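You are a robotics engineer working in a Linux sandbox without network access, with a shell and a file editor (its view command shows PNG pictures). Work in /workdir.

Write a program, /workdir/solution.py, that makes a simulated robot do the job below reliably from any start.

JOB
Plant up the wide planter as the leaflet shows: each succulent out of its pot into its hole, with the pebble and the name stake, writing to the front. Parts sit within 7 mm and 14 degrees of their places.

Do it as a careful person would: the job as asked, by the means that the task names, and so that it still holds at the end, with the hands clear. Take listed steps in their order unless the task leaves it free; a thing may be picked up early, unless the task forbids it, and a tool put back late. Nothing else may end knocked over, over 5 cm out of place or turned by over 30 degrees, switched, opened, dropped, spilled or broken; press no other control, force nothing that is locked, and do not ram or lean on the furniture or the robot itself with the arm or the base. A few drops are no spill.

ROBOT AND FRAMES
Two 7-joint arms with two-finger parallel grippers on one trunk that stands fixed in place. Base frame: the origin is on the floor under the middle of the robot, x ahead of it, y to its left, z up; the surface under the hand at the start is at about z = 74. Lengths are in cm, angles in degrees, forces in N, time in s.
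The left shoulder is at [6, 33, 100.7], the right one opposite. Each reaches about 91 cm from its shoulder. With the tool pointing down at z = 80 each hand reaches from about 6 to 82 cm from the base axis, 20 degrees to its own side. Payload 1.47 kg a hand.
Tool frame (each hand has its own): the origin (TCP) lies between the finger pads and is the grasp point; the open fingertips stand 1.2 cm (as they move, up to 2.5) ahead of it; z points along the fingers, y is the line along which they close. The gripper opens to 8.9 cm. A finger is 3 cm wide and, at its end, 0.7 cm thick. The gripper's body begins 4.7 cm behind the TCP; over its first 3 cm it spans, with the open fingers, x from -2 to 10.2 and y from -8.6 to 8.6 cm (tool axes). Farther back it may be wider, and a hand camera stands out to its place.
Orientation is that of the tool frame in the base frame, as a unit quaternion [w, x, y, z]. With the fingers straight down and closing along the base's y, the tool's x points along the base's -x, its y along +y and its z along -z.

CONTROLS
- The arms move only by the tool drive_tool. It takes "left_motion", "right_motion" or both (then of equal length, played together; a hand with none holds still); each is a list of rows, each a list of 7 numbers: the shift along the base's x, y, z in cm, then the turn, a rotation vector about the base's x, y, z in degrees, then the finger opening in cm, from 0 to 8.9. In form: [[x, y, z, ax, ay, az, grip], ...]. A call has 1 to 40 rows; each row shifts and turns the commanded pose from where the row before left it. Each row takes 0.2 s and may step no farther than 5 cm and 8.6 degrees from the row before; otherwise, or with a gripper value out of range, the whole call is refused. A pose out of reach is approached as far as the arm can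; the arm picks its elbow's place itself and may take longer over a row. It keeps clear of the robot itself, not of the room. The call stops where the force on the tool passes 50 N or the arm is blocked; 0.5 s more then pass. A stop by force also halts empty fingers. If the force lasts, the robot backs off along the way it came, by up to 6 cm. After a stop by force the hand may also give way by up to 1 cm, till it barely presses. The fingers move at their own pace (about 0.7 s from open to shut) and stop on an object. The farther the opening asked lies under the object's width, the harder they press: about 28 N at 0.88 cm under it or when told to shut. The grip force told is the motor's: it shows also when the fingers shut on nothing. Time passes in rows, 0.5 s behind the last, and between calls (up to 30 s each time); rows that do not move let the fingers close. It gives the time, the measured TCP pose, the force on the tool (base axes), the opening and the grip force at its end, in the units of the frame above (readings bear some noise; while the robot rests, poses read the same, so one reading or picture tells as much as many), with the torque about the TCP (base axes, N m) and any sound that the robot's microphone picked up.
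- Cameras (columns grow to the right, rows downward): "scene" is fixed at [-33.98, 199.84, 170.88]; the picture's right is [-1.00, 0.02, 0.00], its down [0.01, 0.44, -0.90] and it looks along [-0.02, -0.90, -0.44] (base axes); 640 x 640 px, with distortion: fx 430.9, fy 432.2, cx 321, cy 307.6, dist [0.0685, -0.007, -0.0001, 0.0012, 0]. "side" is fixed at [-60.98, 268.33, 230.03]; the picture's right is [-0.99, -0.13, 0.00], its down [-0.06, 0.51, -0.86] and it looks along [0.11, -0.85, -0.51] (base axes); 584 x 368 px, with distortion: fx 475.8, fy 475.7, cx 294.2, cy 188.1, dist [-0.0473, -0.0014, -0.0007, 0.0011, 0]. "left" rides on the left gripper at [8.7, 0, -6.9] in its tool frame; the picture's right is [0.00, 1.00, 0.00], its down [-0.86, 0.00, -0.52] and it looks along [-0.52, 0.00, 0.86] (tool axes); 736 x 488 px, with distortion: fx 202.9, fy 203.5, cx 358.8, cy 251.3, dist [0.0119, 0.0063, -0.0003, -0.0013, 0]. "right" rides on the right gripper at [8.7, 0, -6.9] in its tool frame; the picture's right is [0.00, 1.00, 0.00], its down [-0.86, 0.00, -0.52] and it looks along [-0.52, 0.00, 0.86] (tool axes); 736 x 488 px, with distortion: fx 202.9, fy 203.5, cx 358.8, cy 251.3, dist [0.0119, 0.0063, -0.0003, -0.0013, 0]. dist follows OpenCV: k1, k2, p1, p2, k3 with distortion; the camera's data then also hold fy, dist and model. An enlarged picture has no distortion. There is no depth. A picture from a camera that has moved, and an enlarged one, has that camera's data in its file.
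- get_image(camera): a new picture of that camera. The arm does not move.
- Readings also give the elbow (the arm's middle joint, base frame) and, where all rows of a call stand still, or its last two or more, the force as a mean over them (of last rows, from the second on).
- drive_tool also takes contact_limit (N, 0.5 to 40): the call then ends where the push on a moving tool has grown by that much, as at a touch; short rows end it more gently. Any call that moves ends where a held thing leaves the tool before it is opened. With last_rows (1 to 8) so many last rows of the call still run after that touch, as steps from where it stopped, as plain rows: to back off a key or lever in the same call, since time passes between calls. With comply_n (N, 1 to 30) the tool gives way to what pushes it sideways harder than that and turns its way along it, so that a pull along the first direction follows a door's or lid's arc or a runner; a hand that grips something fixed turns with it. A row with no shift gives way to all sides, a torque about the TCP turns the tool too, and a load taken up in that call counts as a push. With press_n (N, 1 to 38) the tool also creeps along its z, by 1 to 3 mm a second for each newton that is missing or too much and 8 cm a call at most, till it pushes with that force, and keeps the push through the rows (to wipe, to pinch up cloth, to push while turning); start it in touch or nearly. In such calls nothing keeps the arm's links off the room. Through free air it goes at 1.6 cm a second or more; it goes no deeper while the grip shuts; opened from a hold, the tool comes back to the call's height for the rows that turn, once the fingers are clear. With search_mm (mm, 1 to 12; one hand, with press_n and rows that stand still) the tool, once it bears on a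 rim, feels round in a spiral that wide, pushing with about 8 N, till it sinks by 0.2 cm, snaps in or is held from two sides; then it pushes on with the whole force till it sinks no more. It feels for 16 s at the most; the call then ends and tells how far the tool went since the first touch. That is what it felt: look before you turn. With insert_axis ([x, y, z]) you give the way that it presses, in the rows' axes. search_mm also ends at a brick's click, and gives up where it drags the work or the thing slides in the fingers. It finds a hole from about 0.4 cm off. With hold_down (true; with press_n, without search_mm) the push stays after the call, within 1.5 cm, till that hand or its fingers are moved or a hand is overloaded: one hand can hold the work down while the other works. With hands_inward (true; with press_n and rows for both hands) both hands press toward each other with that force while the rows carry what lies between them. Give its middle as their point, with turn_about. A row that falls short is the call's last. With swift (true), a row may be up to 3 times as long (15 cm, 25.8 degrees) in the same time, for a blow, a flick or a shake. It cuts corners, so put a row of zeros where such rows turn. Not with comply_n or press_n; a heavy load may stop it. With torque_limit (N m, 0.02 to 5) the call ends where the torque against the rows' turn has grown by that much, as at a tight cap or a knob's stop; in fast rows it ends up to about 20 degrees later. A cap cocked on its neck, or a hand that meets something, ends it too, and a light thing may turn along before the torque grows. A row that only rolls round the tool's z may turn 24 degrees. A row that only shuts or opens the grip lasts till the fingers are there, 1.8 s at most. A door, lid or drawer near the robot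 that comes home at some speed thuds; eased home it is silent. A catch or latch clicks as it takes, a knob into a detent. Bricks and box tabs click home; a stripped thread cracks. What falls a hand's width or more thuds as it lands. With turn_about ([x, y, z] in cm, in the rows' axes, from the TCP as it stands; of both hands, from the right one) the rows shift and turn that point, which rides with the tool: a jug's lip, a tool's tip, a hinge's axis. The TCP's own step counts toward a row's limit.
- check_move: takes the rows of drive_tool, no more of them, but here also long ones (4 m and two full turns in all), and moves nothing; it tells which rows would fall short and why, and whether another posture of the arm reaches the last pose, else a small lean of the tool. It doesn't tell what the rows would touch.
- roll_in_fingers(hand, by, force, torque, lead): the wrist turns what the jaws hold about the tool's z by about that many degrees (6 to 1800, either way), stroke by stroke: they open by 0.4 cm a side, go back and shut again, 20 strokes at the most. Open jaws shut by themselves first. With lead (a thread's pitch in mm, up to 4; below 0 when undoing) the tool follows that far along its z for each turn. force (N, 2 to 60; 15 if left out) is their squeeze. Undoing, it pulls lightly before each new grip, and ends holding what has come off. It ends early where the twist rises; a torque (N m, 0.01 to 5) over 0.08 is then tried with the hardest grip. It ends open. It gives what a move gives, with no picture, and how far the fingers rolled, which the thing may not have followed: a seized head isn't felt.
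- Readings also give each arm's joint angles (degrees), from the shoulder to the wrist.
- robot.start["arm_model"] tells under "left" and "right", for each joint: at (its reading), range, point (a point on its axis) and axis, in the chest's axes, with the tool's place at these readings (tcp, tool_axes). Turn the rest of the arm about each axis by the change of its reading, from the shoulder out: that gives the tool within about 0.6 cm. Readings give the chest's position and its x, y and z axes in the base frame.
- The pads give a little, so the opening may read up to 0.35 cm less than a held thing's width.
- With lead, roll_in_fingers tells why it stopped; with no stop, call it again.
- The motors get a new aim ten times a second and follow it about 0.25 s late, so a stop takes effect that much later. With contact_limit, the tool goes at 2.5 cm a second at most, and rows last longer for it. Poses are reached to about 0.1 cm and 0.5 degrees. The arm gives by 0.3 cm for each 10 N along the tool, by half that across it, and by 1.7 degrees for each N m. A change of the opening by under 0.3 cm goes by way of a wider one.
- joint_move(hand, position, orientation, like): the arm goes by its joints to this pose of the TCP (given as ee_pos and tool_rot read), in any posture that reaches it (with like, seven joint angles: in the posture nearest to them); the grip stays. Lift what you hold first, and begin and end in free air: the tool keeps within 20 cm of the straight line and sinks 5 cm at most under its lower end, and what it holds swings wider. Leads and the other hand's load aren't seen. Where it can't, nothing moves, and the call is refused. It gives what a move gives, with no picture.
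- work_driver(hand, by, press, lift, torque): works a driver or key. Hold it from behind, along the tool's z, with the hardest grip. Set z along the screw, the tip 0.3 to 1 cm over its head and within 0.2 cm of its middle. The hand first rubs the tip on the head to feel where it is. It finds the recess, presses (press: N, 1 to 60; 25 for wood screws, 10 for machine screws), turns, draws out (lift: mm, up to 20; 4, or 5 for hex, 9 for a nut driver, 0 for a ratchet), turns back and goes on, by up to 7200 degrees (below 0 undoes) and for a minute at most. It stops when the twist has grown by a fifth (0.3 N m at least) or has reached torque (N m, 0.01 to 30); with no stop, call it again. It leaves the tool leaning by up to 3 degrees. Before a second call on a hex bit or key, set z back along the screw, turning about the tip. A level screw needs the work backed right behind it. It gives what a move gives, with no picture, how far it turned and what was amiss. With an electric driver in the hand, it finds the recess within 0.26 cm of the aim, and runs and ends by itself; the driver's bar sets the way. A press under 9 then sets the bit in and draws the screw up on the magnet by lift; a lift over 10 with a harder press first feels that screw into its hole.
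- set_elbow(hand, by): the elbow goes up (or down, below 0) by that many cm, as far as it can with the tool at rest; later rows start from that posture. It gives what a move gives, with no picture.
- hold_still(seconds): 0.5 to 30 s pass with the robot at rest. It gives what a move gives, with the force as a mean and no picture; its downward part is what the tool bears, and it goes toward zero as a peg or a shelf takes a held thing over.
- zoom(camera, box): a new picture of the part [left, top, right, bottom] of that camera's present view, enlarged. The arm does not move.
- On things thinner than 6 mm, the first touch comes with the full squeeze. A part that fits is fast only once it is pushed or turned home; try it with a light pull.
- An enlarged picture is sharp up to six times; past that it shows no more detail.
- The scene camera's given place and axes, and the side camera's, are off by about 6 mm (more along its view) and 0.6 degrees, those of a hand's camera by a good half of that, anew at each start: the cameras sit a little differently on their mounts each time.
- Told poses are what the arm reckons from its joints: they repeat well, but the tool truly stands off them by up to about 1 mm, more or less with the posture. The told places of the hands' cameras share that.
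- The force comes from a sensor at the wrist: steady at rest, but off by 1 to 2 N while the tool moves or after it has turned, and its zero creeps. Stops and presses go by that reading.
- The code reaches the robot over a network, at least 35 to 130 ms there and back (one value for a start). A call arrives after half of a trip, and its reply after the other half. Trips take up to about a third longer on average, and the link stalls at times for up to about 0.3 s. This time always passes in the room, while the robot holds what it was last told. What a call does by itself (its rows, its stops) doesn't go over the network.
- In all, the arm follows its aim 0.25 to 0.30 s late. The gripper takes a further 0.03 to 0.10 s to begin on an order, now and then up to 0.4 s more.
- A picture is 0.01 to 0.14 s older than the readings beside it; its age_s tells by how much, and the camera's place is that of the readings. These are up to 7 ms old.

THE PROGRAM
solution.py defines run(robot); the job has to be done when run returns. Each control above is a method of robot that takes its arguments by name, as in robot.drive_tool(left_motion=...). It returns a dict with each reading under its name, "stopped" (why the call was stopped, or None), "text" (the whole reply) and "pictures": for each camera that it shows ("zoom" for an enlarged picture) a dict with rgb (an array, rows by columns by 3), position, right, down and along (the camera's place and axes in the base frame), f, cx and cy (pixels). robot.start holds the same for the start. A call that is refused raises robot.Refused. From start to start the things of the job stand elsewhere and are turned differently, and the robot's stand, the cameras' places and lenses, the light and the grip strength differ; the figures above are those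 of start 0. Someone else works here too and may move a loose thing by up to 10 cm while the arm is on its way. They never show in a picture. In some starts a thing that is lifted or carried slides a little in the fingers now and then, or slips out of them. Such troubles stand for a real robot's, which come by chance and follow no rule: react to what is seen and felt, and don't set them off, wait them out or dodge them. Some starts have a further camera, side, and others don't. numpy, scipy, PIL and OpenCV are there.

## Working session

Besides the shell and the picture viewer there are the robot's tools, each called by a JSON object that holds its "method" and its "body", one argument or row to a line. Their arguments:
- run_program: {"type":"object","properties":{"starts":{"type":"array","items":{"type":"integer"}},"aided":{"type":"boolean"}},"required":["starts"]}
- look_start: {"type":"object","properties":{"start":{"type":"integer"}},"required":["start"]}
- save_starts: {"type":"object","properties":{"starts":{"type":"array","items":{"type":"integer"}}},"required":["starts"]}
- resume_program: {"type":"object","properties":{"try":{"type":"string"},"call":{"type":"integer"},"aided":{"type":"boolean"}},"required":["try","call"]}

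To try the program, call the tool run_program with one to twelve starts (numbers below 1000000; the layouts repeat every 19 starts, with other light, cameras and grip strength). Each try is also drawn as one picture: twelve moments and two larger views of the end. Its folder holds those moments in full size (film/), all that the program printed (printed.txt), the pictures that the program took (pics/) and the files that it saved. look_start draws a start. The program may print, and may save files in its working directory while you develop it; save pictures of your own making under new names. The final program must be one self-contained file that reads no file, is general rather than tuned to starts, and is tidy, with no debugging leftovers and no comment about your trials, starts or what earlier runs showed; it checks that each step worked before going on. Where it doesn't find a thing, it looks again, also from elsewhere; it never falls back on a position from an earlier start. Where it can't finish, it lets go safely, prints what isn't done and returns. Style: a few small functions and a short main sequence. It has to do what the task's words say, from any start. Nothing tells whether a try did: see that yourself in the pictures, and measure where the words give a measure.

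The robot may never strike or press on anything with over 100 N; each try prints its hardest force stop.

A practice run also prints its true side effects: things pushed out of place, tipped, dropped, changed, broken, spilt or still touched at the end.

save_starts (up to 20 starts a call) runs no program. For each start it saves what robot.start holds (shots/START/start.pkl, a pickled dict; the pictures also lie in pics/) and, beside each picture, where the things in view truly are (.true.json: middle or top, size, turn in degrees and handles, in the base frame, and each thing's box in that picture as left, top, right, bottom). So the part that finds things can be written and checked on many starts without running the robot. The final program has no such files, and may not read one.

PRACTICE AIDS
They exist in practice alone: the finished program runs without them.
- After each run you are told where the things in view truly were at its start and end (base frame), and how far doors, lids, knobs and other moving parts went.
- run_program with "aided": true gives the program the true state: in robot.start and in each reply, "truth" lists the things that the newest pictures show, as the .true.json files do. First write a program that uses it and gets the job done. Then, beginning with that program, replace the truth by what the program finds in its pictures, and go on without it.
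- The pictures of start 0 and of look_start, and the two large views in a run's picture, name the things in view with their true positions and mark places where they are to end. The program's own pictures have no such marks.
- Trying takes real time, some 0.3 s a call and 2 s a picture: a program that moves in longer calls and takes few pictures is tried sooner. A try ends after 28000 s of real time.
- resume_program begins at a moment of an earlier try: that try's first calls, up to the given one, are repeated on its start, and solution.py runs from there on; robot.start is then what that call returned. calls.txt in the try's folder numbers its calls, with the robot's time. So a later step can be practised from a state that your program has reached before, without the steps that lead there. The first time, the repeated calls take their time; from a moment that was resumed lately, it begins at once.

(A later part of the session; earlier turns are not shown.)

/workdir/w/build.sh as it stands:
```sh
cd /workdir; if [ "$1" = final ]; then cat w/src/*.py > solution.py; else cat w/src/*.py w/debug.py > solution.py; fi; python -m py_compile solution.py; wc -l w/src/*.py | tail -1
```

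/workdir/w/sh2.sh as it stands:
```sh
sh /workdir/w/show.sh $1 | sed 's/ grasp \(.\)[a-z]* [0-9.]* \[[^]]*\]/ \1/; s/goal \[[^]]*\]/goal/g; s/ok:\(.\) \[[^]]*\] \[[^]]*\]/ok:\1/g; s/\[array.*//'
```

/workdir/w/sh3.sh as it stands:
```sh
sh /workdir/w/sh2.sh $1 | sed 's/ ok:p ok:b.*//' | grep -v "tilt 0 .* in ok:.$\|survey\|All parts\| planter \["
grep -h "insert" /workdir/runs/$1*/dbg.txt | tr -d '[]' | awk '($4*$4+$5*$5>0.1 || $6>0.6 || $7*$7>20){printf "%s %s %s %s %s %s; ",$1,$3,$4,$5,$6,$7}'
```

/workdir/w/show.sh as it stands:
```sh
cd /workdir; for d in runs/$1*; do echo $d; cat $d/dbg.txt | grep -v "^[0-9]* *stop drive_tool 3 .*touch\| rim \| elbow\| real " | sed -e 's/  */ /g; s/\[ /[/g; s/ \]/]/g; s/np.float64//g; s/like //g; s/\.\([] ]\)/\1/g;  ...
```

```bash
cd /workdir/w; sh show.sh 052 | cut -c1-400
```

```text
runs/052_start229
6 survey ends [(78.0), (-57.0)] [array([.93, 1 , 1.04]), array([.96, 1 , 1.06])]
 9.3 9.3 9.010 DWARF [21.4 28.9 76.6] err [-.12 .09 .12] tilt 83/86 yaw 40 1.8 grasp left 4.2 [27 30.4 77.5 3.8 19.4 -0 197.4] [1.38] cov .70 11 gripped 4.21 goal [37.4 9.9 77.8 -12.1 6.7 0 239.8] [10.99]
 9.0 9.0 8.915 DWARF [34.6 5 76.3] err [-.02 .08 -.05] tilt 86/86 yaw 0 1.8 grasp right 4.6 [34.3 4.4 77.3 48.3 -27.8 0 240.5] [3.46] cov .72 16 gripped 3.35
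19 held 18.8 [34.8 -6.9 83.9] err [.03 .02 -.13] tilt 23/23 yaw 2 slid [-.14 .97 .35] [7 -3 6] 2.57 goal [59.8 1.5 84.2 22.3 5.3 -0 95.3] [1.31] in ok:d [.13 .02 .27] [.79] [76.2, 85.4]
22 {'name': 'dwarf aloe', 'centre': [59.5, 3.4, 80.8], 'size': [4.9, 4.3, 9.2], 'yaw': 91.0, 'tilt': 0, 'foot_top_z': [76.2, 85.4]}
```

```bash
cd /workdir; sh w/build.sh; awk 'length>120' w/src/*.py
```

```text
 1270 total
```

{"method": "run_program", "body": {
  "starts": [248,253,224,225,227,211,214,222]
}}

```text
start 248: the program ran to its end; ended at 750 s after 399 calls; force stops 0; side effects: none; picture: runs/053_start248/film.png
truly, at the start (base frame, cm): white ghost plant middle [63.1, 34.7, 79.4], turned -91.0 degrees; coppertone sedum middle [71.3, 30.2, 78.2], turned -180.0 degrees; purple aeonium middle [52.3, 44.1, 78.2], turned 83.0 degrees; dwarf aloe middle [43.1, 18.6, 76.1], turned -62.0 degrees; pink echeveria middle [44.4, -30.8, 76.2], turned 14.0 degrees; blue chalk senecio middle [61.0, -42.1, 78.5], turned 28.0 degrees; golden sedum middle [73.0, -22.0, 78.2], turned 20.0 degrees; name stake middle [55.2, -34.5, 79.7], turned -90.0 degrees; river pebble middle [55.0, -28.0, 76.0], turned -90.0 degrees; dwarf aloe nursery pot middle [54.0, 25.7, 77.8], turned -91.0 degrees; golden sedum nursery pot middle [55.0, -19.5, 77.8], turned -90.0 degrees; purple aeonium nursery pot middle [54.2, 34.7, 77.8], turned -91.0 degrees; coppertone sedum nursery pot middle [63.0, 25.5, 77.8], turned -91.0 degrees; four-pot board middle [58.6, 30.1, 75.1], turned -91.0 degrees; pink echeveria nursery pot middle [64.0, -19.5, 77.8], turned -90.0 degrees; white ghost plant nursery pot middle [63.2, 34.5, 77.8], turned -91.0 degrees
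truly, at the end (base frame, cm): white ghost plant middle [59.4, -3.7, 80.4], turned 0.0 degrees; coppertone sedum middle [53.0, -0.1, 80.4], turned -87.0 degrees; purple aeonium middle [65.8, -0.1, 80.4], turned -3.0 degrees; dwarf aloe middle [59.6, 3.4, 80.8], turned 90.0 degrees; pink echeveria middle [53.2, 7.0, 80.4], turned -176.0 degrees; blue chalk senecio middle [65.9, 7.2, 80.7], turned -177.0 degrees; golden sedum middle [59.1, 10.7, 80.4], turned 0.0 degrees; name stake middle [70.4, 3.4, 82.4], turned -90.0 degrees; river pebble middle [48.9, 3.6, 81.2], turned -91.0 degrees; purple aeonium nursery pot middle [54.2, 34.7, 77.8], turned -91.0 degrees; dwarf aloe nursery pot middle [54.0, 25.7, 77.8], turned -91.0 degrees; golden sedum nursery pot middle [55.0, -19.5, 77.8], turned -90.0 degrees; four-pot board middle [58.6, 30.1, 75.1], turned -91.0 degrees; white ghost plant nursery pot middle [63.3, 34.5, 77.8], turned -91.0 degrees; three-pot board middle [59.5, -26.5, 75.7], turned -90.0 degrees; blue chalk senecio nursery pot middle [64.0, -28.5, 77.8], turned -90.0 degrees
purple aeonium: the fingers did not get hold of it
blue chalk senecio: it left the fingers
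pink echeveria: it left the fingers
All parts are in place.

start 253: the program ran to its end; ended at 762 s after 398 calls; force stops 0; side effects: none; picture: runs/053_start253/film.png
truly, at the start (base frame, cm): white ghost plant middle [72.6, 40.7, 79.4], turned -88.0 degrees; coppertone sedum middle [73.2, 31.6, 79.4], turned -88.0 degrees; purple aeonium middle [51.8, 42.9, 76.2], turned -2.0 degrees; dwarf aloe middle [82.5, 35.6, 78.6], turned 179.0 degrees; pink echeveria middle [55.7, -14.8, 78.2], turned -67.0 degrees; blue chalk senecio middle [57.3, -31.4, 78.5], turned 113.0 degrees; golden sedum middle [63.3, -38.4, 78.2], turned 84.0 degrees; name stake middle [66.4, -30.2, 79.7], turned -89.0 degrees; river pebble middle [66.1, -23.7, 76.0], turned -89.0 degrees; dwarf aloe nursery pot middle [64.0, 31.2, 77.8], turned -88.0 degrees; wide planter middle [69.5, 8.5, 77.9], turned -90.0 degrees; purple aeonium nursery pot middle [63.6, 40.2, 77.8], turned -88.0 degrees; coppertone sedum nursery pot middle [72.9, 31.5, 77.8], turned -88.0 degrees; four-pot board middle [68.3, 35.9, 75.1], turned -88.0 degrees; golden sedum nursery pot middle [66.0, -15.2, 77.8], turned -89.0 degrees
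truly, at the end (base frame, cm): white ghost plant middle [69.3, 1.1, 80.4], turned -90.0 degrees; coppertone sedum middle [62.9, 4.8, 80.4], turned -91.0 degrees; purple aeonium middle [76.4, 4.7, 80.4], turned -178.0 degrees; dwarf aloe middle [69.5, 8.5, 80.8], turned -177.0 degrees; pink echeveria middle [63.3, 11.8, 80.4], turned 179.0 degrees; blue chalk senecio middle [76.3, 12.0, 80.7], turned 91.0 degrees; golden sedum middle [69.6, 15.9, 80.4], turned 178.0 degrees; name stake middle [80.4, 8.4, 82.4], turned -90.0 degrees; river pebble middle [58.8, 8.6, 81.2], turned -176.0 degrees; purple aeonium nursery pot middle [63.6, 40.2, 77.8], turned -88.0 degrees; dwarf aloe nursery pot middle [64.0, 31.2, 77.8], turned -88.0 degrees
river pebble: the fingers met something
All parts are in place.

start 224: the program ran to its end; ended at 669 s after 360 calls; force stops 0; side effects: none; picture: runs/053_start224/film.png
truly, at the start (base frame, cm): white ghost plant middle [74.0, 40.7, 79.4], turned -90.0 degrees; coppertone sedum middle [82.7, 34.4, 78.2], turned -147.0 degrees; purple aeonium middle [55.1, 30.7, 78.2], turned 69.0 degrees; dwarf aloe middle [65.0, 31.5, 79.8], turned -90.0 degrees; pink echeveria middle [57.6, -30.7, 78.2], turned -64.0 degrees; blue chalk senecio middle [72.3, -36.2, 78.5], turned 119.0 degrees; golden sedum middle [54.3, -19.1, 76.2], turned 171.0 degrees; name stake middle [65.2, -29.5, 79.7], turned -90.0 degrees; river pebble middle [65.0, -23.0, 76.0], turned -90.0 degrees; dwarf aloe nursery pot middle [65.0, 31.5, 77.8], turned -90.0 degrees; golden sedum nursery pot middle [65.0, -14.5, 77.8], turned -90.0 degrees; purple aeonium nursery pot middle [65.0, 40.5, 77.8], turned -90.0 degrees; wide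 planter middle [69.5, 8.5, 77.9], turned -90.0 degrees
truly, at the end (base frame, cm): white ghost plant middle [69.4, 1.2, 80.4], turned -90.0 degrees; coppertone sedum middle [63.0, 4.6, 80.4], turned 180.0 degrees; purple aeonium middle [75.7, 4.8, 80.4], turned 1.0 degrees; dwarf aloe middle [69.6, 8.4, 80.8], turned -90.0 degrees; pink echeveria middle [62.9, 12.5, 80.4], turned -89.0 degrees; blue chalk senecio middle [76.1, 11.8, 80.7], turned 1.0 degrees; golden sedum middle [69.3, 15.7, 80.4], turned 3.0 degrees; name stake middle [79.9, 8.5, 82.4], turned -90.0 degrees; river pebble middle [58.9, 8.5, 81.2], turned -90.0 degrees; purple aeonium nursery pot middle [65.0, 40.5, 77.8], turned -90.0 degrees; dwarf aloe nursery pot middle [65.0, 31.5, 77.8], turned -90.0 degrees
All parts are in place.

start 225: the program ran to its end; ended at 689 s after 357 calls; force stops 0; side effects: none; picture: runs/053_start225/film.png
truly, at the start (base frame, cm): white ghost plant middle [69.0, 35.7, 79.4], turned -90.0 degrees; coppertone sedum middle [50.1, 37.0, 78.2], turned 25.0 degrees; purple aeonium middle [51.0, 21.5, 78.2], turned -83.0 degrees; dwarf aloe middle [59.8, 44.8, 78.6], turned -163.0 degrees; pink echeveria middle [47.9, -42.7, 76.4], turned -72.0 degrees; blue chalk senecio middle [62.7, -42.0, 78.5], turned 178.0 degrees; golden sedum middle [53.0, -16.4, 78.2], turned -116.0 degrees; name stake middle [59.7, -33.6, 79.7], turned -93.0 degrees; river pebble middle [59.8, -27.1, 76.0], turned -93.0 degrees; golden sedum nursery pot middle [60.2, -18.6, 77.8], turned -93.0 degrees; dwarf aloe nursery pot middle [60.0, 26.5, 77.8], turned -90.0 degrees; three-pot board middle [64.3, -25.8, 75.7], turned -93.0 degrees; blue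 chalk senecio nursery pot middle [68.7, -28.1, 77.8], turned -93.0 degrees; wide planter middle [64.5, 3.5, 77.9], turned -90.0 degrees; pink echeveria nursery pot middle [69.2, -19.1, 77.8], turned -93.0 degrees
truly, at the end (base frame, cm): white ghost plant middle [64.5, -3.8, 80.4], turned -90.0 degrees; coppertone sedum middle [57.7, 0.0, 80.4], turned 89.0 degrees; purple aeonium middle [71.6, 0.0, 80.4], turned 180.0 degrees; dwarf aloe middle [64.4, 3.5, 80.8], turned -91.0 degrees; pink echeveria middle [57.8, 6.9, 80.4], turned 85.0 degrees; blue chalk senecio middle [71.0, 7.1, 80.7], turned -90.0 degrees; golden sedum middle [64.5, 11.0, 80.4], turned -178.0 degrees; name stake middle [75.4, 3.4, 82.4], turned -90.0 degrees; river pebble middle [53.9, 3.5, 81.2], turned -108.0 degrees; purple aeonium nursery pot middle [60.0, 35.5, 77.8], turned -90.0 degrees; dwarf aloe nursery pot middle [60.0, 26.5, 77.8], turned -90.0 degrees; golden sedum nursery pot middle [60.2, -18.6, 77.8], turned -93.0 degrees; four-pot board middle [64.5, 31.0, 75.1], turned -90.0 degrees
purple aeonium: the fingers met something
All parts are in place.

start 227: the program crashed; ended at 506 s after 286 calls; force stops 0; side effects: none; picture: runs/053_start227/film.png
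truly, at the start (base frame, cm): white ghost plant middle [64.0, 25.7, 79.4], turned -90.0 degrees; coppertone sedum middle [72.9, 20.2, 78.2], turned -96.0 degrees; purple aeonium middle [56.2, 34.1, 78.2], turned 162.0 degrees; dwarf aloe middle [48.0, 16.5, 78.6], turned 145.0 degrees; pink echeveria middle [72.2, -42.7, 78.2], turned 165.0 degrees; blue chalk senecio middle [72.8, -26.7, 78.5], turned 74.0 degrees; golden sedum middle [63.0, -46.3, 79.1], turned -24.0 degrees; name stake middle [55.2, -44.5, 79.7], turned -90.0 degrees; river pebble middle [55.0, -38.0, 76.0], turned -90.0 degrees; dwarf aloe nursery pot middle [55.0, 16.5, 77.8], turned -90.0 degrees; purple aeonium nursery pot middle [55.0, 25.5, 77.8], turned -90.0 degrees; coppertone sedum nursery pot middle [64.0, 16.5, 77.8], turned -90.0 degrees; four-pot board middle [59.5, 21.0, 75.1], turned -90.0 degrees; wide planter middle [59.5, -6.5, 77.9], turned -90.0 degrees; white ghost plant nursery pot middle [64.0, 25.5, 77.8], turned -90.0 degrees; golden sedum nursery pot middle [55.0, -29.5, 77.8], turned -90.0 degrees
truly, at the end (base frame, cm): white ghost plant middle [59.3, -13.9, 80.4], turned -91.0 degrees; coppertone sedum middle [72.9, 20.2, 78.2], turned -96.0 degrees; purple aeonium middle [66.2, -10.2, 80.4], turned 179.0 degrees; dwarf aloe middle [59.4, -6.5, 80.8], turned -179.0 degrees; pink echeveria middle [72.2, -42.7, 78.2], turned 165.0 degrees; blue chalk senecio middle [65.8, -3.0, 80.7], turned -179.0 degrees; golden sedum middle [62.6, -65.3, 76.1], turned 21.0 degrees; name stake middle [55.3, -44.5, 79.7], turned -90.0 degrees; river pebble middle [55.0, -38.0, 76.0], turned -90.0 degrees; blue chalk senecio nursery pot middle [64.0, -38.5, 77.8], turned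 -90.0 degrees; three-pot board middle [59.5, -36.5, 75.7], turned -90.0 degrees; golden sedum nursery pot middle [55.0, -29.5, 77.8], turned -90.0 degrees; pink echeveria nursery pot middle [64.0, -29.5, 77.8], turned -90.0 degrees; purple aeonium nursery pot middle [55.0, 25.5, 77.8], turned -90.0 degrees; dwarf aloe nursery pot middle [55.0, 16.5, 77.8], turned -90.0 degrees; white ghost plant nursery pot middle [64.0, 25.4, 77.8], turned -90.0 degrees
h
golden sedum: it is out of reach
Traceback (most recent call last):
  File "solution.py", line 1345, in run
    try: _run(P())
         ~~~~^^^^^
  File "solution.py", line 1263, in run
    plant_up(scene)
    ~~~~~~~~^^^^^^^
  File "solution.py", line 1255, in plant_up
    attempt(part.name, advance, scene, part, tried)
    ~~~~~~~^^^^^^^^^^^^^^^^^^^^^^^^^^^^^^^^^^^^^^^^
  File "solution.py", line 27, in attempt
    step(*arguments)
    ~~~~^^^^^^^^^^^^
  File "solution.py", line 1233, in advance
    scene.find(part)
    ~~~~~~~~~~^^^^^^
  File "solution.py", line 948, in find
    if part.frame is not None and self.find_near(part, part.frame[:3, 3]):
                                  ~~~~~~~~~~~~~~^^^^^^^^^^^^^^^^^^^^^^^^^
  File "solution.py", line 1286, in g
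    try: r = f(*a, **k)
             ~^^^^^^^^^
  File "solution.py", line 921, in find_near
    views.append(arm.look(point, offset, 13))
                 ~~~~~~~~^^^^^^^^^^^^^^^^^^^
  File "solution.py", line 405, in look
    self.travel(self.viewpoint(target, target + carry(spin(Z, bearing(target - self.shoulder)), offset)))
    ~~~~~~~~~~~^^^^^^^^^^^^^^^^^^^^^^^^^^^^^^^^^^^^^^^^^^^^^^^^^^^^^^^^^^^^^^^^^^^^^^^^^^^^^^^^^^^^^^^^^^
  File "solution.py", line 352, in travel
    if not (all(self.swing_to(tool) for tool in self.route(raised(self.aloft(goal), dip)))
            ~~~^^^^^^^^^^^^^^^^^^^^^^^^^^^^^^^^^^^^^^^^^^^^^^^^^^^^^^^^^^^^^^^^^^^^^^^^^^^
  File "solution.py", line 352, in <genexpr>
    if not (all(self.swing_to(tool) for tool in self.route(raised(self.aloft(goal), dip)))
                ~~~~~~~~~~~~~^^^^^^
  File "solution.py", line 325, in swing_to
    return not self.call(self.robot.joint_move, hand=self.name, position=goal[:3, 3].tolist(),
               ~~~~~~~~~^^^^^^^^^^^^^^^^^^^^^^^^^^^^^^^^^^^^^^^^^^^^^^^^^^^^^^^^^^^^^^^^^^^^^^
  File "solution.py", line 213, in call
    reply = control(**arguments)
  File "solution.py", line 1329, in f
    if time.time() - t0 > LIMIT[0] or NT[0] > LIMIT[1]: raise SystemError('abort')
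                                                        ^^^^^^^^^^^^^^^^^^^^^^^^^^
SystemError: abort

start 211: the program ran to its end; ended at 680 s after 356 calls; force stops 0; side effects: none; picture: runs/053_start211/film.png
truly, at the start (base frame, cm): white ghost plant middle [64.0, 35.7, 79.4], turned -90.0 degrees; coppertone sedum middle [73.1, 32.9, 78.2], turned 146.0 degrees; purple aeonium middle [54.5, 46.6, 76.3], turned 98.0 degrees; dwarf aloe middle [47.9, 32.4, 78.6], turned -160.0 degrees; pink echeveria middle [48.2, -36.8, 78.2], turned -105.0 degrees; blue chalk senecio middle [47.8, -28.0, 78.5], turned 93.0 degrees; golden sedum middle [66.2, -36.1, 79.1], turned 41.0 degrees; name stake middle [55.2, -34.5, 79.7], turned -90.0 degrees; river pebble middle [55.0, -28.0, 76.0], turned -90.0 degrees; blue chalk senecio nursery pot middle [64.0, -28.5, 77.8], turned -90.0 degrees; golden sedum nursery pot middle [55.0, -19.5, 77.8], turned -90.0 degrees; three-pot board middle [59.5, -26.5, 75.7], turned -90.0 degrees; pink echeveria nursery pot middle [64.0, -19.5, 77.8], turned -90.0 degrees; dwarf aloe nursery pot middle [55.0, 26.5, 77.8], turned -90.0 degrees; wide planter middle [59.5, 3.5, 77.9], turned -90.0 degrees; coppertone sedum nursery pot middle [64.0, 26.5, 77.8], turned -90.0 degrees
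truly, at the end (base frame, cm): white ghost plant middle [59.4, -3.6, 80.4], turned -89.0 degrees; coppertone sedum middle [52.9, -0.1, 80.4], turned 179.0 degrees; purple aeonium middle [65.8, 0.1, 80.4], turned 2.0 degrees; dwarf aloe middle [59.6, 3.4, 80.8], turned 177.0 degrees; pink echeveria middle [52.7, 7.2, 80.4], turned -3.0 degrees; blue chalk senecio middle [66.0, 7.1, 80.7], turned 93.0 degrees; golden sedum middle [59.4, 10.8, 80.4], turned 0.0 degrees; name stake middle [70.1, 3.5, 82.4], turned -90.0 degrees; river pebble middle [49.0, 3.6, 81.2], turned -28.0 degrees; purple aeonium nursery pot middle [55.0, 35.5, 77.8], turned -90.0 degrees; dwarf aloe nursery pot middle [55.0, 26.5, 77.8], turned -90.0 degrees; golden sedum nursery pot middle [55.0, -19.5, 77.8], turned -90.0 degrees; four-pot board middle [59.5, 31.0, 75.1], turned -90.0 degrees; white ghost plant nursery pot middle [64.0, 35.5, 77.8], turned -90.0 degrees; three-pot board middle [59.5, -26.5, 75.7], turned -90.0 degrees; blue chalk senecio nursery pot middle [64.0, -28.5, 77.8], turned -90.0 degrees
pink echeveria: the fingers did not get hold of it
All parts are in place.

start 214: the program ran to its end; ended at 748 s after 389 calls; force stops 0; side effects: none; picture: runs/053_start214/film.png
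truly, at the start (base frame, cm): white ghost plant middle [63.8, 41.4, 79.4], turned -88.0 degrees; coppertone sedum middle [45.2, 35.2, 78.2], turned -56.0 degrees; purple aeonium middle [71.3, 40.3, 78.2], turned 112.0 degrees; dwarf aloe middle [49.9, 22.5, 76.2], turned -107.0 degrees; pink echeveria middle [44.5, -36.7, 76.2], turned 30.0 degrees; blue chalk senecio middle [61.3, -37.0, 78.5], turned -104.0 degrees; golden sedum middle [55.6, -7.5, 78.6], turned 98.0 degrees; name stake middle [55.2, -29.5, 79.7], turned -90.0 degrees; river pebble middle [55.9, -24.4, 76.0], turned 167.0 degrees; dwarf aloe nursery pot middle [55.3, 31.9, 77.8], turned -88.0 degrees; purple aeonium nursery pot middle [54.9, 40.9, 77.8], turned -88.0 degrees; coppertone sedum nursery pot middle [64.2, 32.2, 77.8], turned -88.0 degrees; golden sedum nursery pot middle [55.0, -14.5, 77.8], turned -90.0 degrees; white ghost plant nursery pot middle [63.9, 41.2, 77.8], turned -88.0 degrees; four-pot board middle [59.6, 36.5, 75.1], turned -88.0 degrees; pink echeveria nursery pot middle [64.0, -14.5, 77.8], turned -90.0 degrees
truly, at the end (base frame, cm): white ghost plant middle [59.8, 1.3, 80.4], turned -179.0 degrees; coppertone sedum middle [52.7, 5.0, 80.4], turned 1.0 degrees; purple aeonium middle [66.0, 4.6, 80.4], turned 88.0 degrees; dwarf aloe middle [59.3, 8.7, 80.8], turned -1.0 degrees; pink echeveria middle [52.9, 11.7, 80.4], turned 179.0 degrees; blue chalk senecio middle [66.3, 12.1, 80.7], turned 2.0 degrees; golden sedum middle [59.4, 16.0, 80.4], turned -91.0 degrees; name stake middle [70.2, 8.6, 82.4], turned -90.0 degrees; river pebble middle [48.9, 8.6, 81.2], turned 169.0 degrees; purple aeonium nursery pot middle [54.9, 40.9, 77.8], turned -88.0 degrees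; dwarf aloe nursery pot middle [55.3, 31.9, 77.8], turned -88.0 degrees; four-pot board middle [59.6, 36.5, 75.1], turned -88.0 degrees; white ghost plant nursery pot middle [63.9, 41.2, 77.8], turned -88.0 degrees; coppertone sedum nursery pot middle [64.2, 32.2, 77.8], turned -88.0 degrees; golden sedum nursery pot middle [55.0, -14.5, 77.8], turned -90.0 degrees; three-pot board middle [59.5, -21.5, 75.7], turned -90.0 degrees
pink echeveria: the right hand was stopped on its way up
All parts are in place.

start 222: the program ran to its end; ended at 701 s after 379 calls; force stops 0; side effects: none; picture: runs/053_start222/film.png
truly, at the start (base frame, cm): white ghost plant middle [63.9, 40.8, 79.4], turned -90.0 degrees; coppertone sedum middle [71.0, 35.4, 78.2], turned 165.0 degrees; purple aeonium middle [55.1, 52.1, 76.3], turned 172.0 degrees; dwarf aloe middle [46.9, 35.7, 78.6], turned 129.0 degrees; pink echeveria middle [43.0, -32.5, 76.3], turned 80.0 degrees; blue chalk senecio middle [61.9, -37.1, 78.5], turned -56.0 degrees; golden sedum middle [46.7, -14.0, 78.2], turned 78.0 degrees; name stake middle [55.2, -29.5, 79.7], turned -90.0 degrees; river pebble middle [53.1, -24.5, 76.0], turned 174.0 degrees; dwarf aloe nursery pot middle [54.9, 31.7, 77.8], turned -90.0 degrees; purple aeonium nursery pot middle [54.9, 40.7, 77.8], turned -90.0 degrees; wide planter middle [59.5, 8.5, 77.9], turned -90.0 degrees; coppertone sedum nursery pot middle [63.9, 31.7, 77.8], turned -90.0 degrees; four-pot board middle [59.4, 36.2, 75.1], turned -90.0 degrees; golden sedum nursery pot middle [55.0, -14.5, 77.8], turned -90.0 degrees; white ghost plant nursery pot middle [63.9, 40.7, 77.8], turned -90.0 degrees
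truly, at the end (base frame, cm): white ghost plant middle [59.2, 1.3, 80.4], turned 2.0 degrees; coppertone sedum middle [52.6, 5.1, 80.4], turned 90.0 degrees; purple aeonium middle [65.9, 4.6, 80.4], turned 86.0 degrees; dwarf aloe middle [59.4, 8.7, 80.8], turned 90.0 degrees; pink echeveria middle [52.7, 12.0, 80.4], turned 90.0 degrees; blue chalk senecio middle [66.3, 12.3, 80.7], turned 90.0 degrees; golden sedum middle [59.3, 15.9, 80.4], turned 1.0 degrees; name stake middle [70.1, 8.6, 82.4], turned -89.0 degrees; river pebble middle [48.9, 8.7, 81.2], turned -66.0 degrees; purple aeonium nursery pot middle [54.9, 40.7, 77.8], turned -90.0 degrees; dwarf aloe nursery pot middle [54.9, 31.7, 77.8], turned -90.0 degrees; four-pot board middle [59.4, 36.2, 75.1], turned -90.0 degrees; white ghost plant nursery pot middle [64.0, 40.8, 77.8], turned -89.0 degrees; coppertone sedum nursery pot middle [63.9, 31.7, 77.8], turned -90.0 degrees; golden sedum nursery pot middle [55.0, -14.5, 77.8], turned -90.0 degrees; three-pot board middle [59.5, -21.5, 75.7], turned -90.0 degrees
river pebble: it has moved
All parts are in place.
```

```bash
cd /workdir/w; sh show.sh 053_start227 | cut -c1-300 | sed -n '7,16p'; for s in 248 253 225 214 222; do sh sh3.sh 053_start$s | grep -v "writing .[0-9]*$\|ok:n$" | cut -c1-220; echo; done;  sh show.sh 053_start253 | grep RIVER | cut -c1-300; sh show.sh 053_start225 | grep PURPLE | cut -c1-300
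```

```text
 5.6 5.6 5.642 DWARF [48.01 16.57 80.53] tilt 0 1.8 grasp right 4.6 [48 16.6 81.3 -0 0 0 202.5] [.1] cov .51 43 gripped 4.43 goal [59.3 -6.4 83.8 .1 -.1 0 150.4] [.65] insert False [-.05 -.02 4.9]
47 held 13.7 [35.73 -7.94 85.33] tilt 4 slid [.37 .38 -.24] [2 -4 -6] 4.43 goal [59 -6.2 83.5 3.9 2 -0 234.2] [.65] in ok:d [.2 -.12 .14] [.73]
 5.0 5.0 4.954 GOLDEN [63.32 -46.45 81.74] tilt 0 1.05 grasp right 4.6 [63.3 -46.4 83 0 0 -0 96.3] [0] cov .63 55 gripped 4.43 goal [59.3 .9 84.4 .2 -.1 0 120.1] [.06]
55 stop drive_tool None [63.32, -46.42, 92.78] ): the held thing left the tool 
55 PRINT golden sedum: the right hand was stopped on its way up
 15.5 15.5 14.659 GOLDEN [58.8 -62.35 78.71] tilt 58 1.8 grasp right 4.6 [58.8 -61.8 79.3 -41 -.2 0 195.4] [15.05] cov .31 60 gripped .0
60 PRINT golden sedum: the fingers did not get hold of it
 14.0 14.0 13.964 GOLDEN [60.19 -66.01 76.84] tilt 81 1.8
64 PRINT golden sedum: it is out of reach
 11.1 11.1 10.968 GOLDEN [60.26 -66.08 77.18] tilt 78 1.8
runs/053_start248
 5.0 5.0 5.018 PURPLE [52.34 44.32 80.5] tilt 0 1.8 l [.08] cov .67 19 gripped .0
19 PRINT purple aeonium: the fingers did not get hold of it
 5.0 5.0 5.031 BLUE C [60.85 -42.05 80.55] tilt 0 1.8 r [.33] cov .67 32 gripped 4.29
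32 stop drive_tool None [60.82, -41.89, 89.9] ): the held thing left the tool 
32 PRINT blue chalk senecio: it left the fingers
 6.2 6.2 6.136 BLUE C [61.58 -41.66 80.98] tilt 17 1.8 r [.18] cov .67 37 gripped 4.16 goal [.53] in ok:b
 10.6 10.6 10.352 DWARF [41.11 17.71 76.29] tilt 87 1.8 r [3.8] cov .80 53 gripped 4.16 goal [1.84] in ok:d
 9.6 9.6 9.392 PINK E [42.06 -31.61 77.05] tilt 80 1.8 r [2.32] cov .74 93 gripped 5.09
93 stop drive_tool None [41.72, -31.76, 91.27] d): the held thing left the tool 
93 PRINT pink echeveria: it left the fingers
 9.5 9.5 9.497 PINK E [40.29 -32.86 76.73] tilt 82 1.8 r [4.1] cov .75 98 gripped 4.93 goal [4.14] in ok:p
62 True 0.02 -0.47 -0.03 0; 

runs/053_start253
 8.0 8.0 7.818 PURPLE [49.3 42.83 76.93] tilt 80 1.8 l [2.35] cov .62 19 gripped 5.2 goal [2.12] in ok:p
 5.3 5.3 5.326 BLUE C [57.26 -31.6 80.58] tilt 0 1.8 r [0] cov .64 27 gripped 4.49 goal [3.85]
 5.0 5.0 5.055 GOLDEN [63.28 -38.24 80.76] tilt 0 1.8 r [0] cov .74 56 gripped 4.23 goal [3.08]
 2.0 2.0 1.976 RIVER [66.09 -23.72 76.22] tilt 0 1.8 r [.5] cov .89 77 stop drive_tool 3 [65.97, -23.66, 79.66] ): touch 
77 PRINT river pebble: the fingers met something

runs/053_start225
 5.3 5.3 5.318 PURPLE [50.93 21.26 80.48] tilt 0 1.8 r [.33] cov .65 19 stop drive_tool 3 [50.66, 21.08, 82.56] ): touch 
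19 PRINT purple aeonium: the fingers met something
 8.0 8.0 7.787 PINK E [45.48 -43.72 76.6] tilt 83 1.8 r [1.56] cov .63 88 gripped 4.92 goal [6] in ok:p

runs/053_start214
 8.3 8.3 7.942 DWARF [49.38 20.41 76.63] tilt 83 1.8 l [.24] cov .71 43 gripped 4.0 goal [11.06]
 8.1 8.1 7.847 DWARF [35.08 4.83 76.54] tilt 84 1.8 l [1.82] cov .62 48 gripped 3.56 goal [2.75] in ok:d
 5.2 5.2 5.255 GOLDEN [55.47 -6.61 81.12] tilt 17 1.8 l [.65] cov .71 56 gripped 4.36 goal [.43] in ok:g
 9.6 9.6 9.487 PINK E [42.49 -38.17 76.84] tilt 81 1.8 r [1.23] cov .71 88 gripped 5.27
88 stop drive_tool None [42.34, -38.25, 88.82] d): the held thing left the tool 
88 PRINT pink echeveria: the right hand was stopped on its way up
 11.3 11.3 10.792 PINK E [40 -38.21 76.85] tilt 82 1.8 r [2.53] cov .70 93 gripped 5.2 goal [6.07] in ok:p
49 True 0.03 -0.32 0.31 16; 81 True -0.01 0.39 0.25 0; 

runs/053_start222
 7.6 7.6 7.518 PURPLE [55.19 54.78 76.24] tilt 87 1.8 l [1.62] cov .56 19 gripped 5.04 goal [4.8] in ok:p
 .7 .7 .858 writing -.0099
 .8 .858 NAME S not at [52 -19.5 75] 1.8
 2.2 .2 .4 2.2 2.270 RIVER [53.06 -24.41 76.01] tilt 0 1.8 r [0] cov .18 71 PRINT river pebble: it has moved
 7.7 7.7 7.691 PINK E [40.61 -31.83 76.91] tilt 80 1.8 r [3.72] cov .73 92 gripped 4.76 goal [5.65]
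20 True -0.06 -0.05 0.64 0; 98 True 0.37 -0.15 0.35 0; 

 2.0 2.0 1.976 RIVER [66.09 -23.72 76.22] tilt 0 1.8 grasp right 2.4 [66 -23.7 78.2 -0 -10 0 180] [.5] cov .89 77 stop drive_tool 3 [65.97, -23.66, 79.66] ): touch 
 2.5 2.5 2.581 RIVER [64.46 -26.24 76.16] tilt 0 1.8 grasp right 2.4 [64.5 -26.4 78.2 15 -0 0 270] [.18] cov .91 82 gripped 2.4 goal [58.6 8.5 83.3 -.1 -15 0 179.2] [1.17] in ok:r [-.03 .04 .31] [.76]
 5.3 5.3 5.318 PURPLE [50.93 21.26 80.48] tilt 0 1.8 grasp right 4.6 [50.7 21.1 81.4 12 -16 0 216.7] [.33] cov .65 19 stop drive_tool 3 [50.66, 21.08, 82.56] ): touch 
 4.3 4.3 4.223 PURPLE [46.8 26.44 80.42] tilt 0 1.8 grasp left 4.6 [46.6 26.2 81.3 16.6 -11.1 0 236.3] [.33] cov .72 24 gripped 4.81 goal [70.8 0 84 -14.1 -14.3 0 134.8] [.41] in ok:p [.23 .25 .15] [.79]
```

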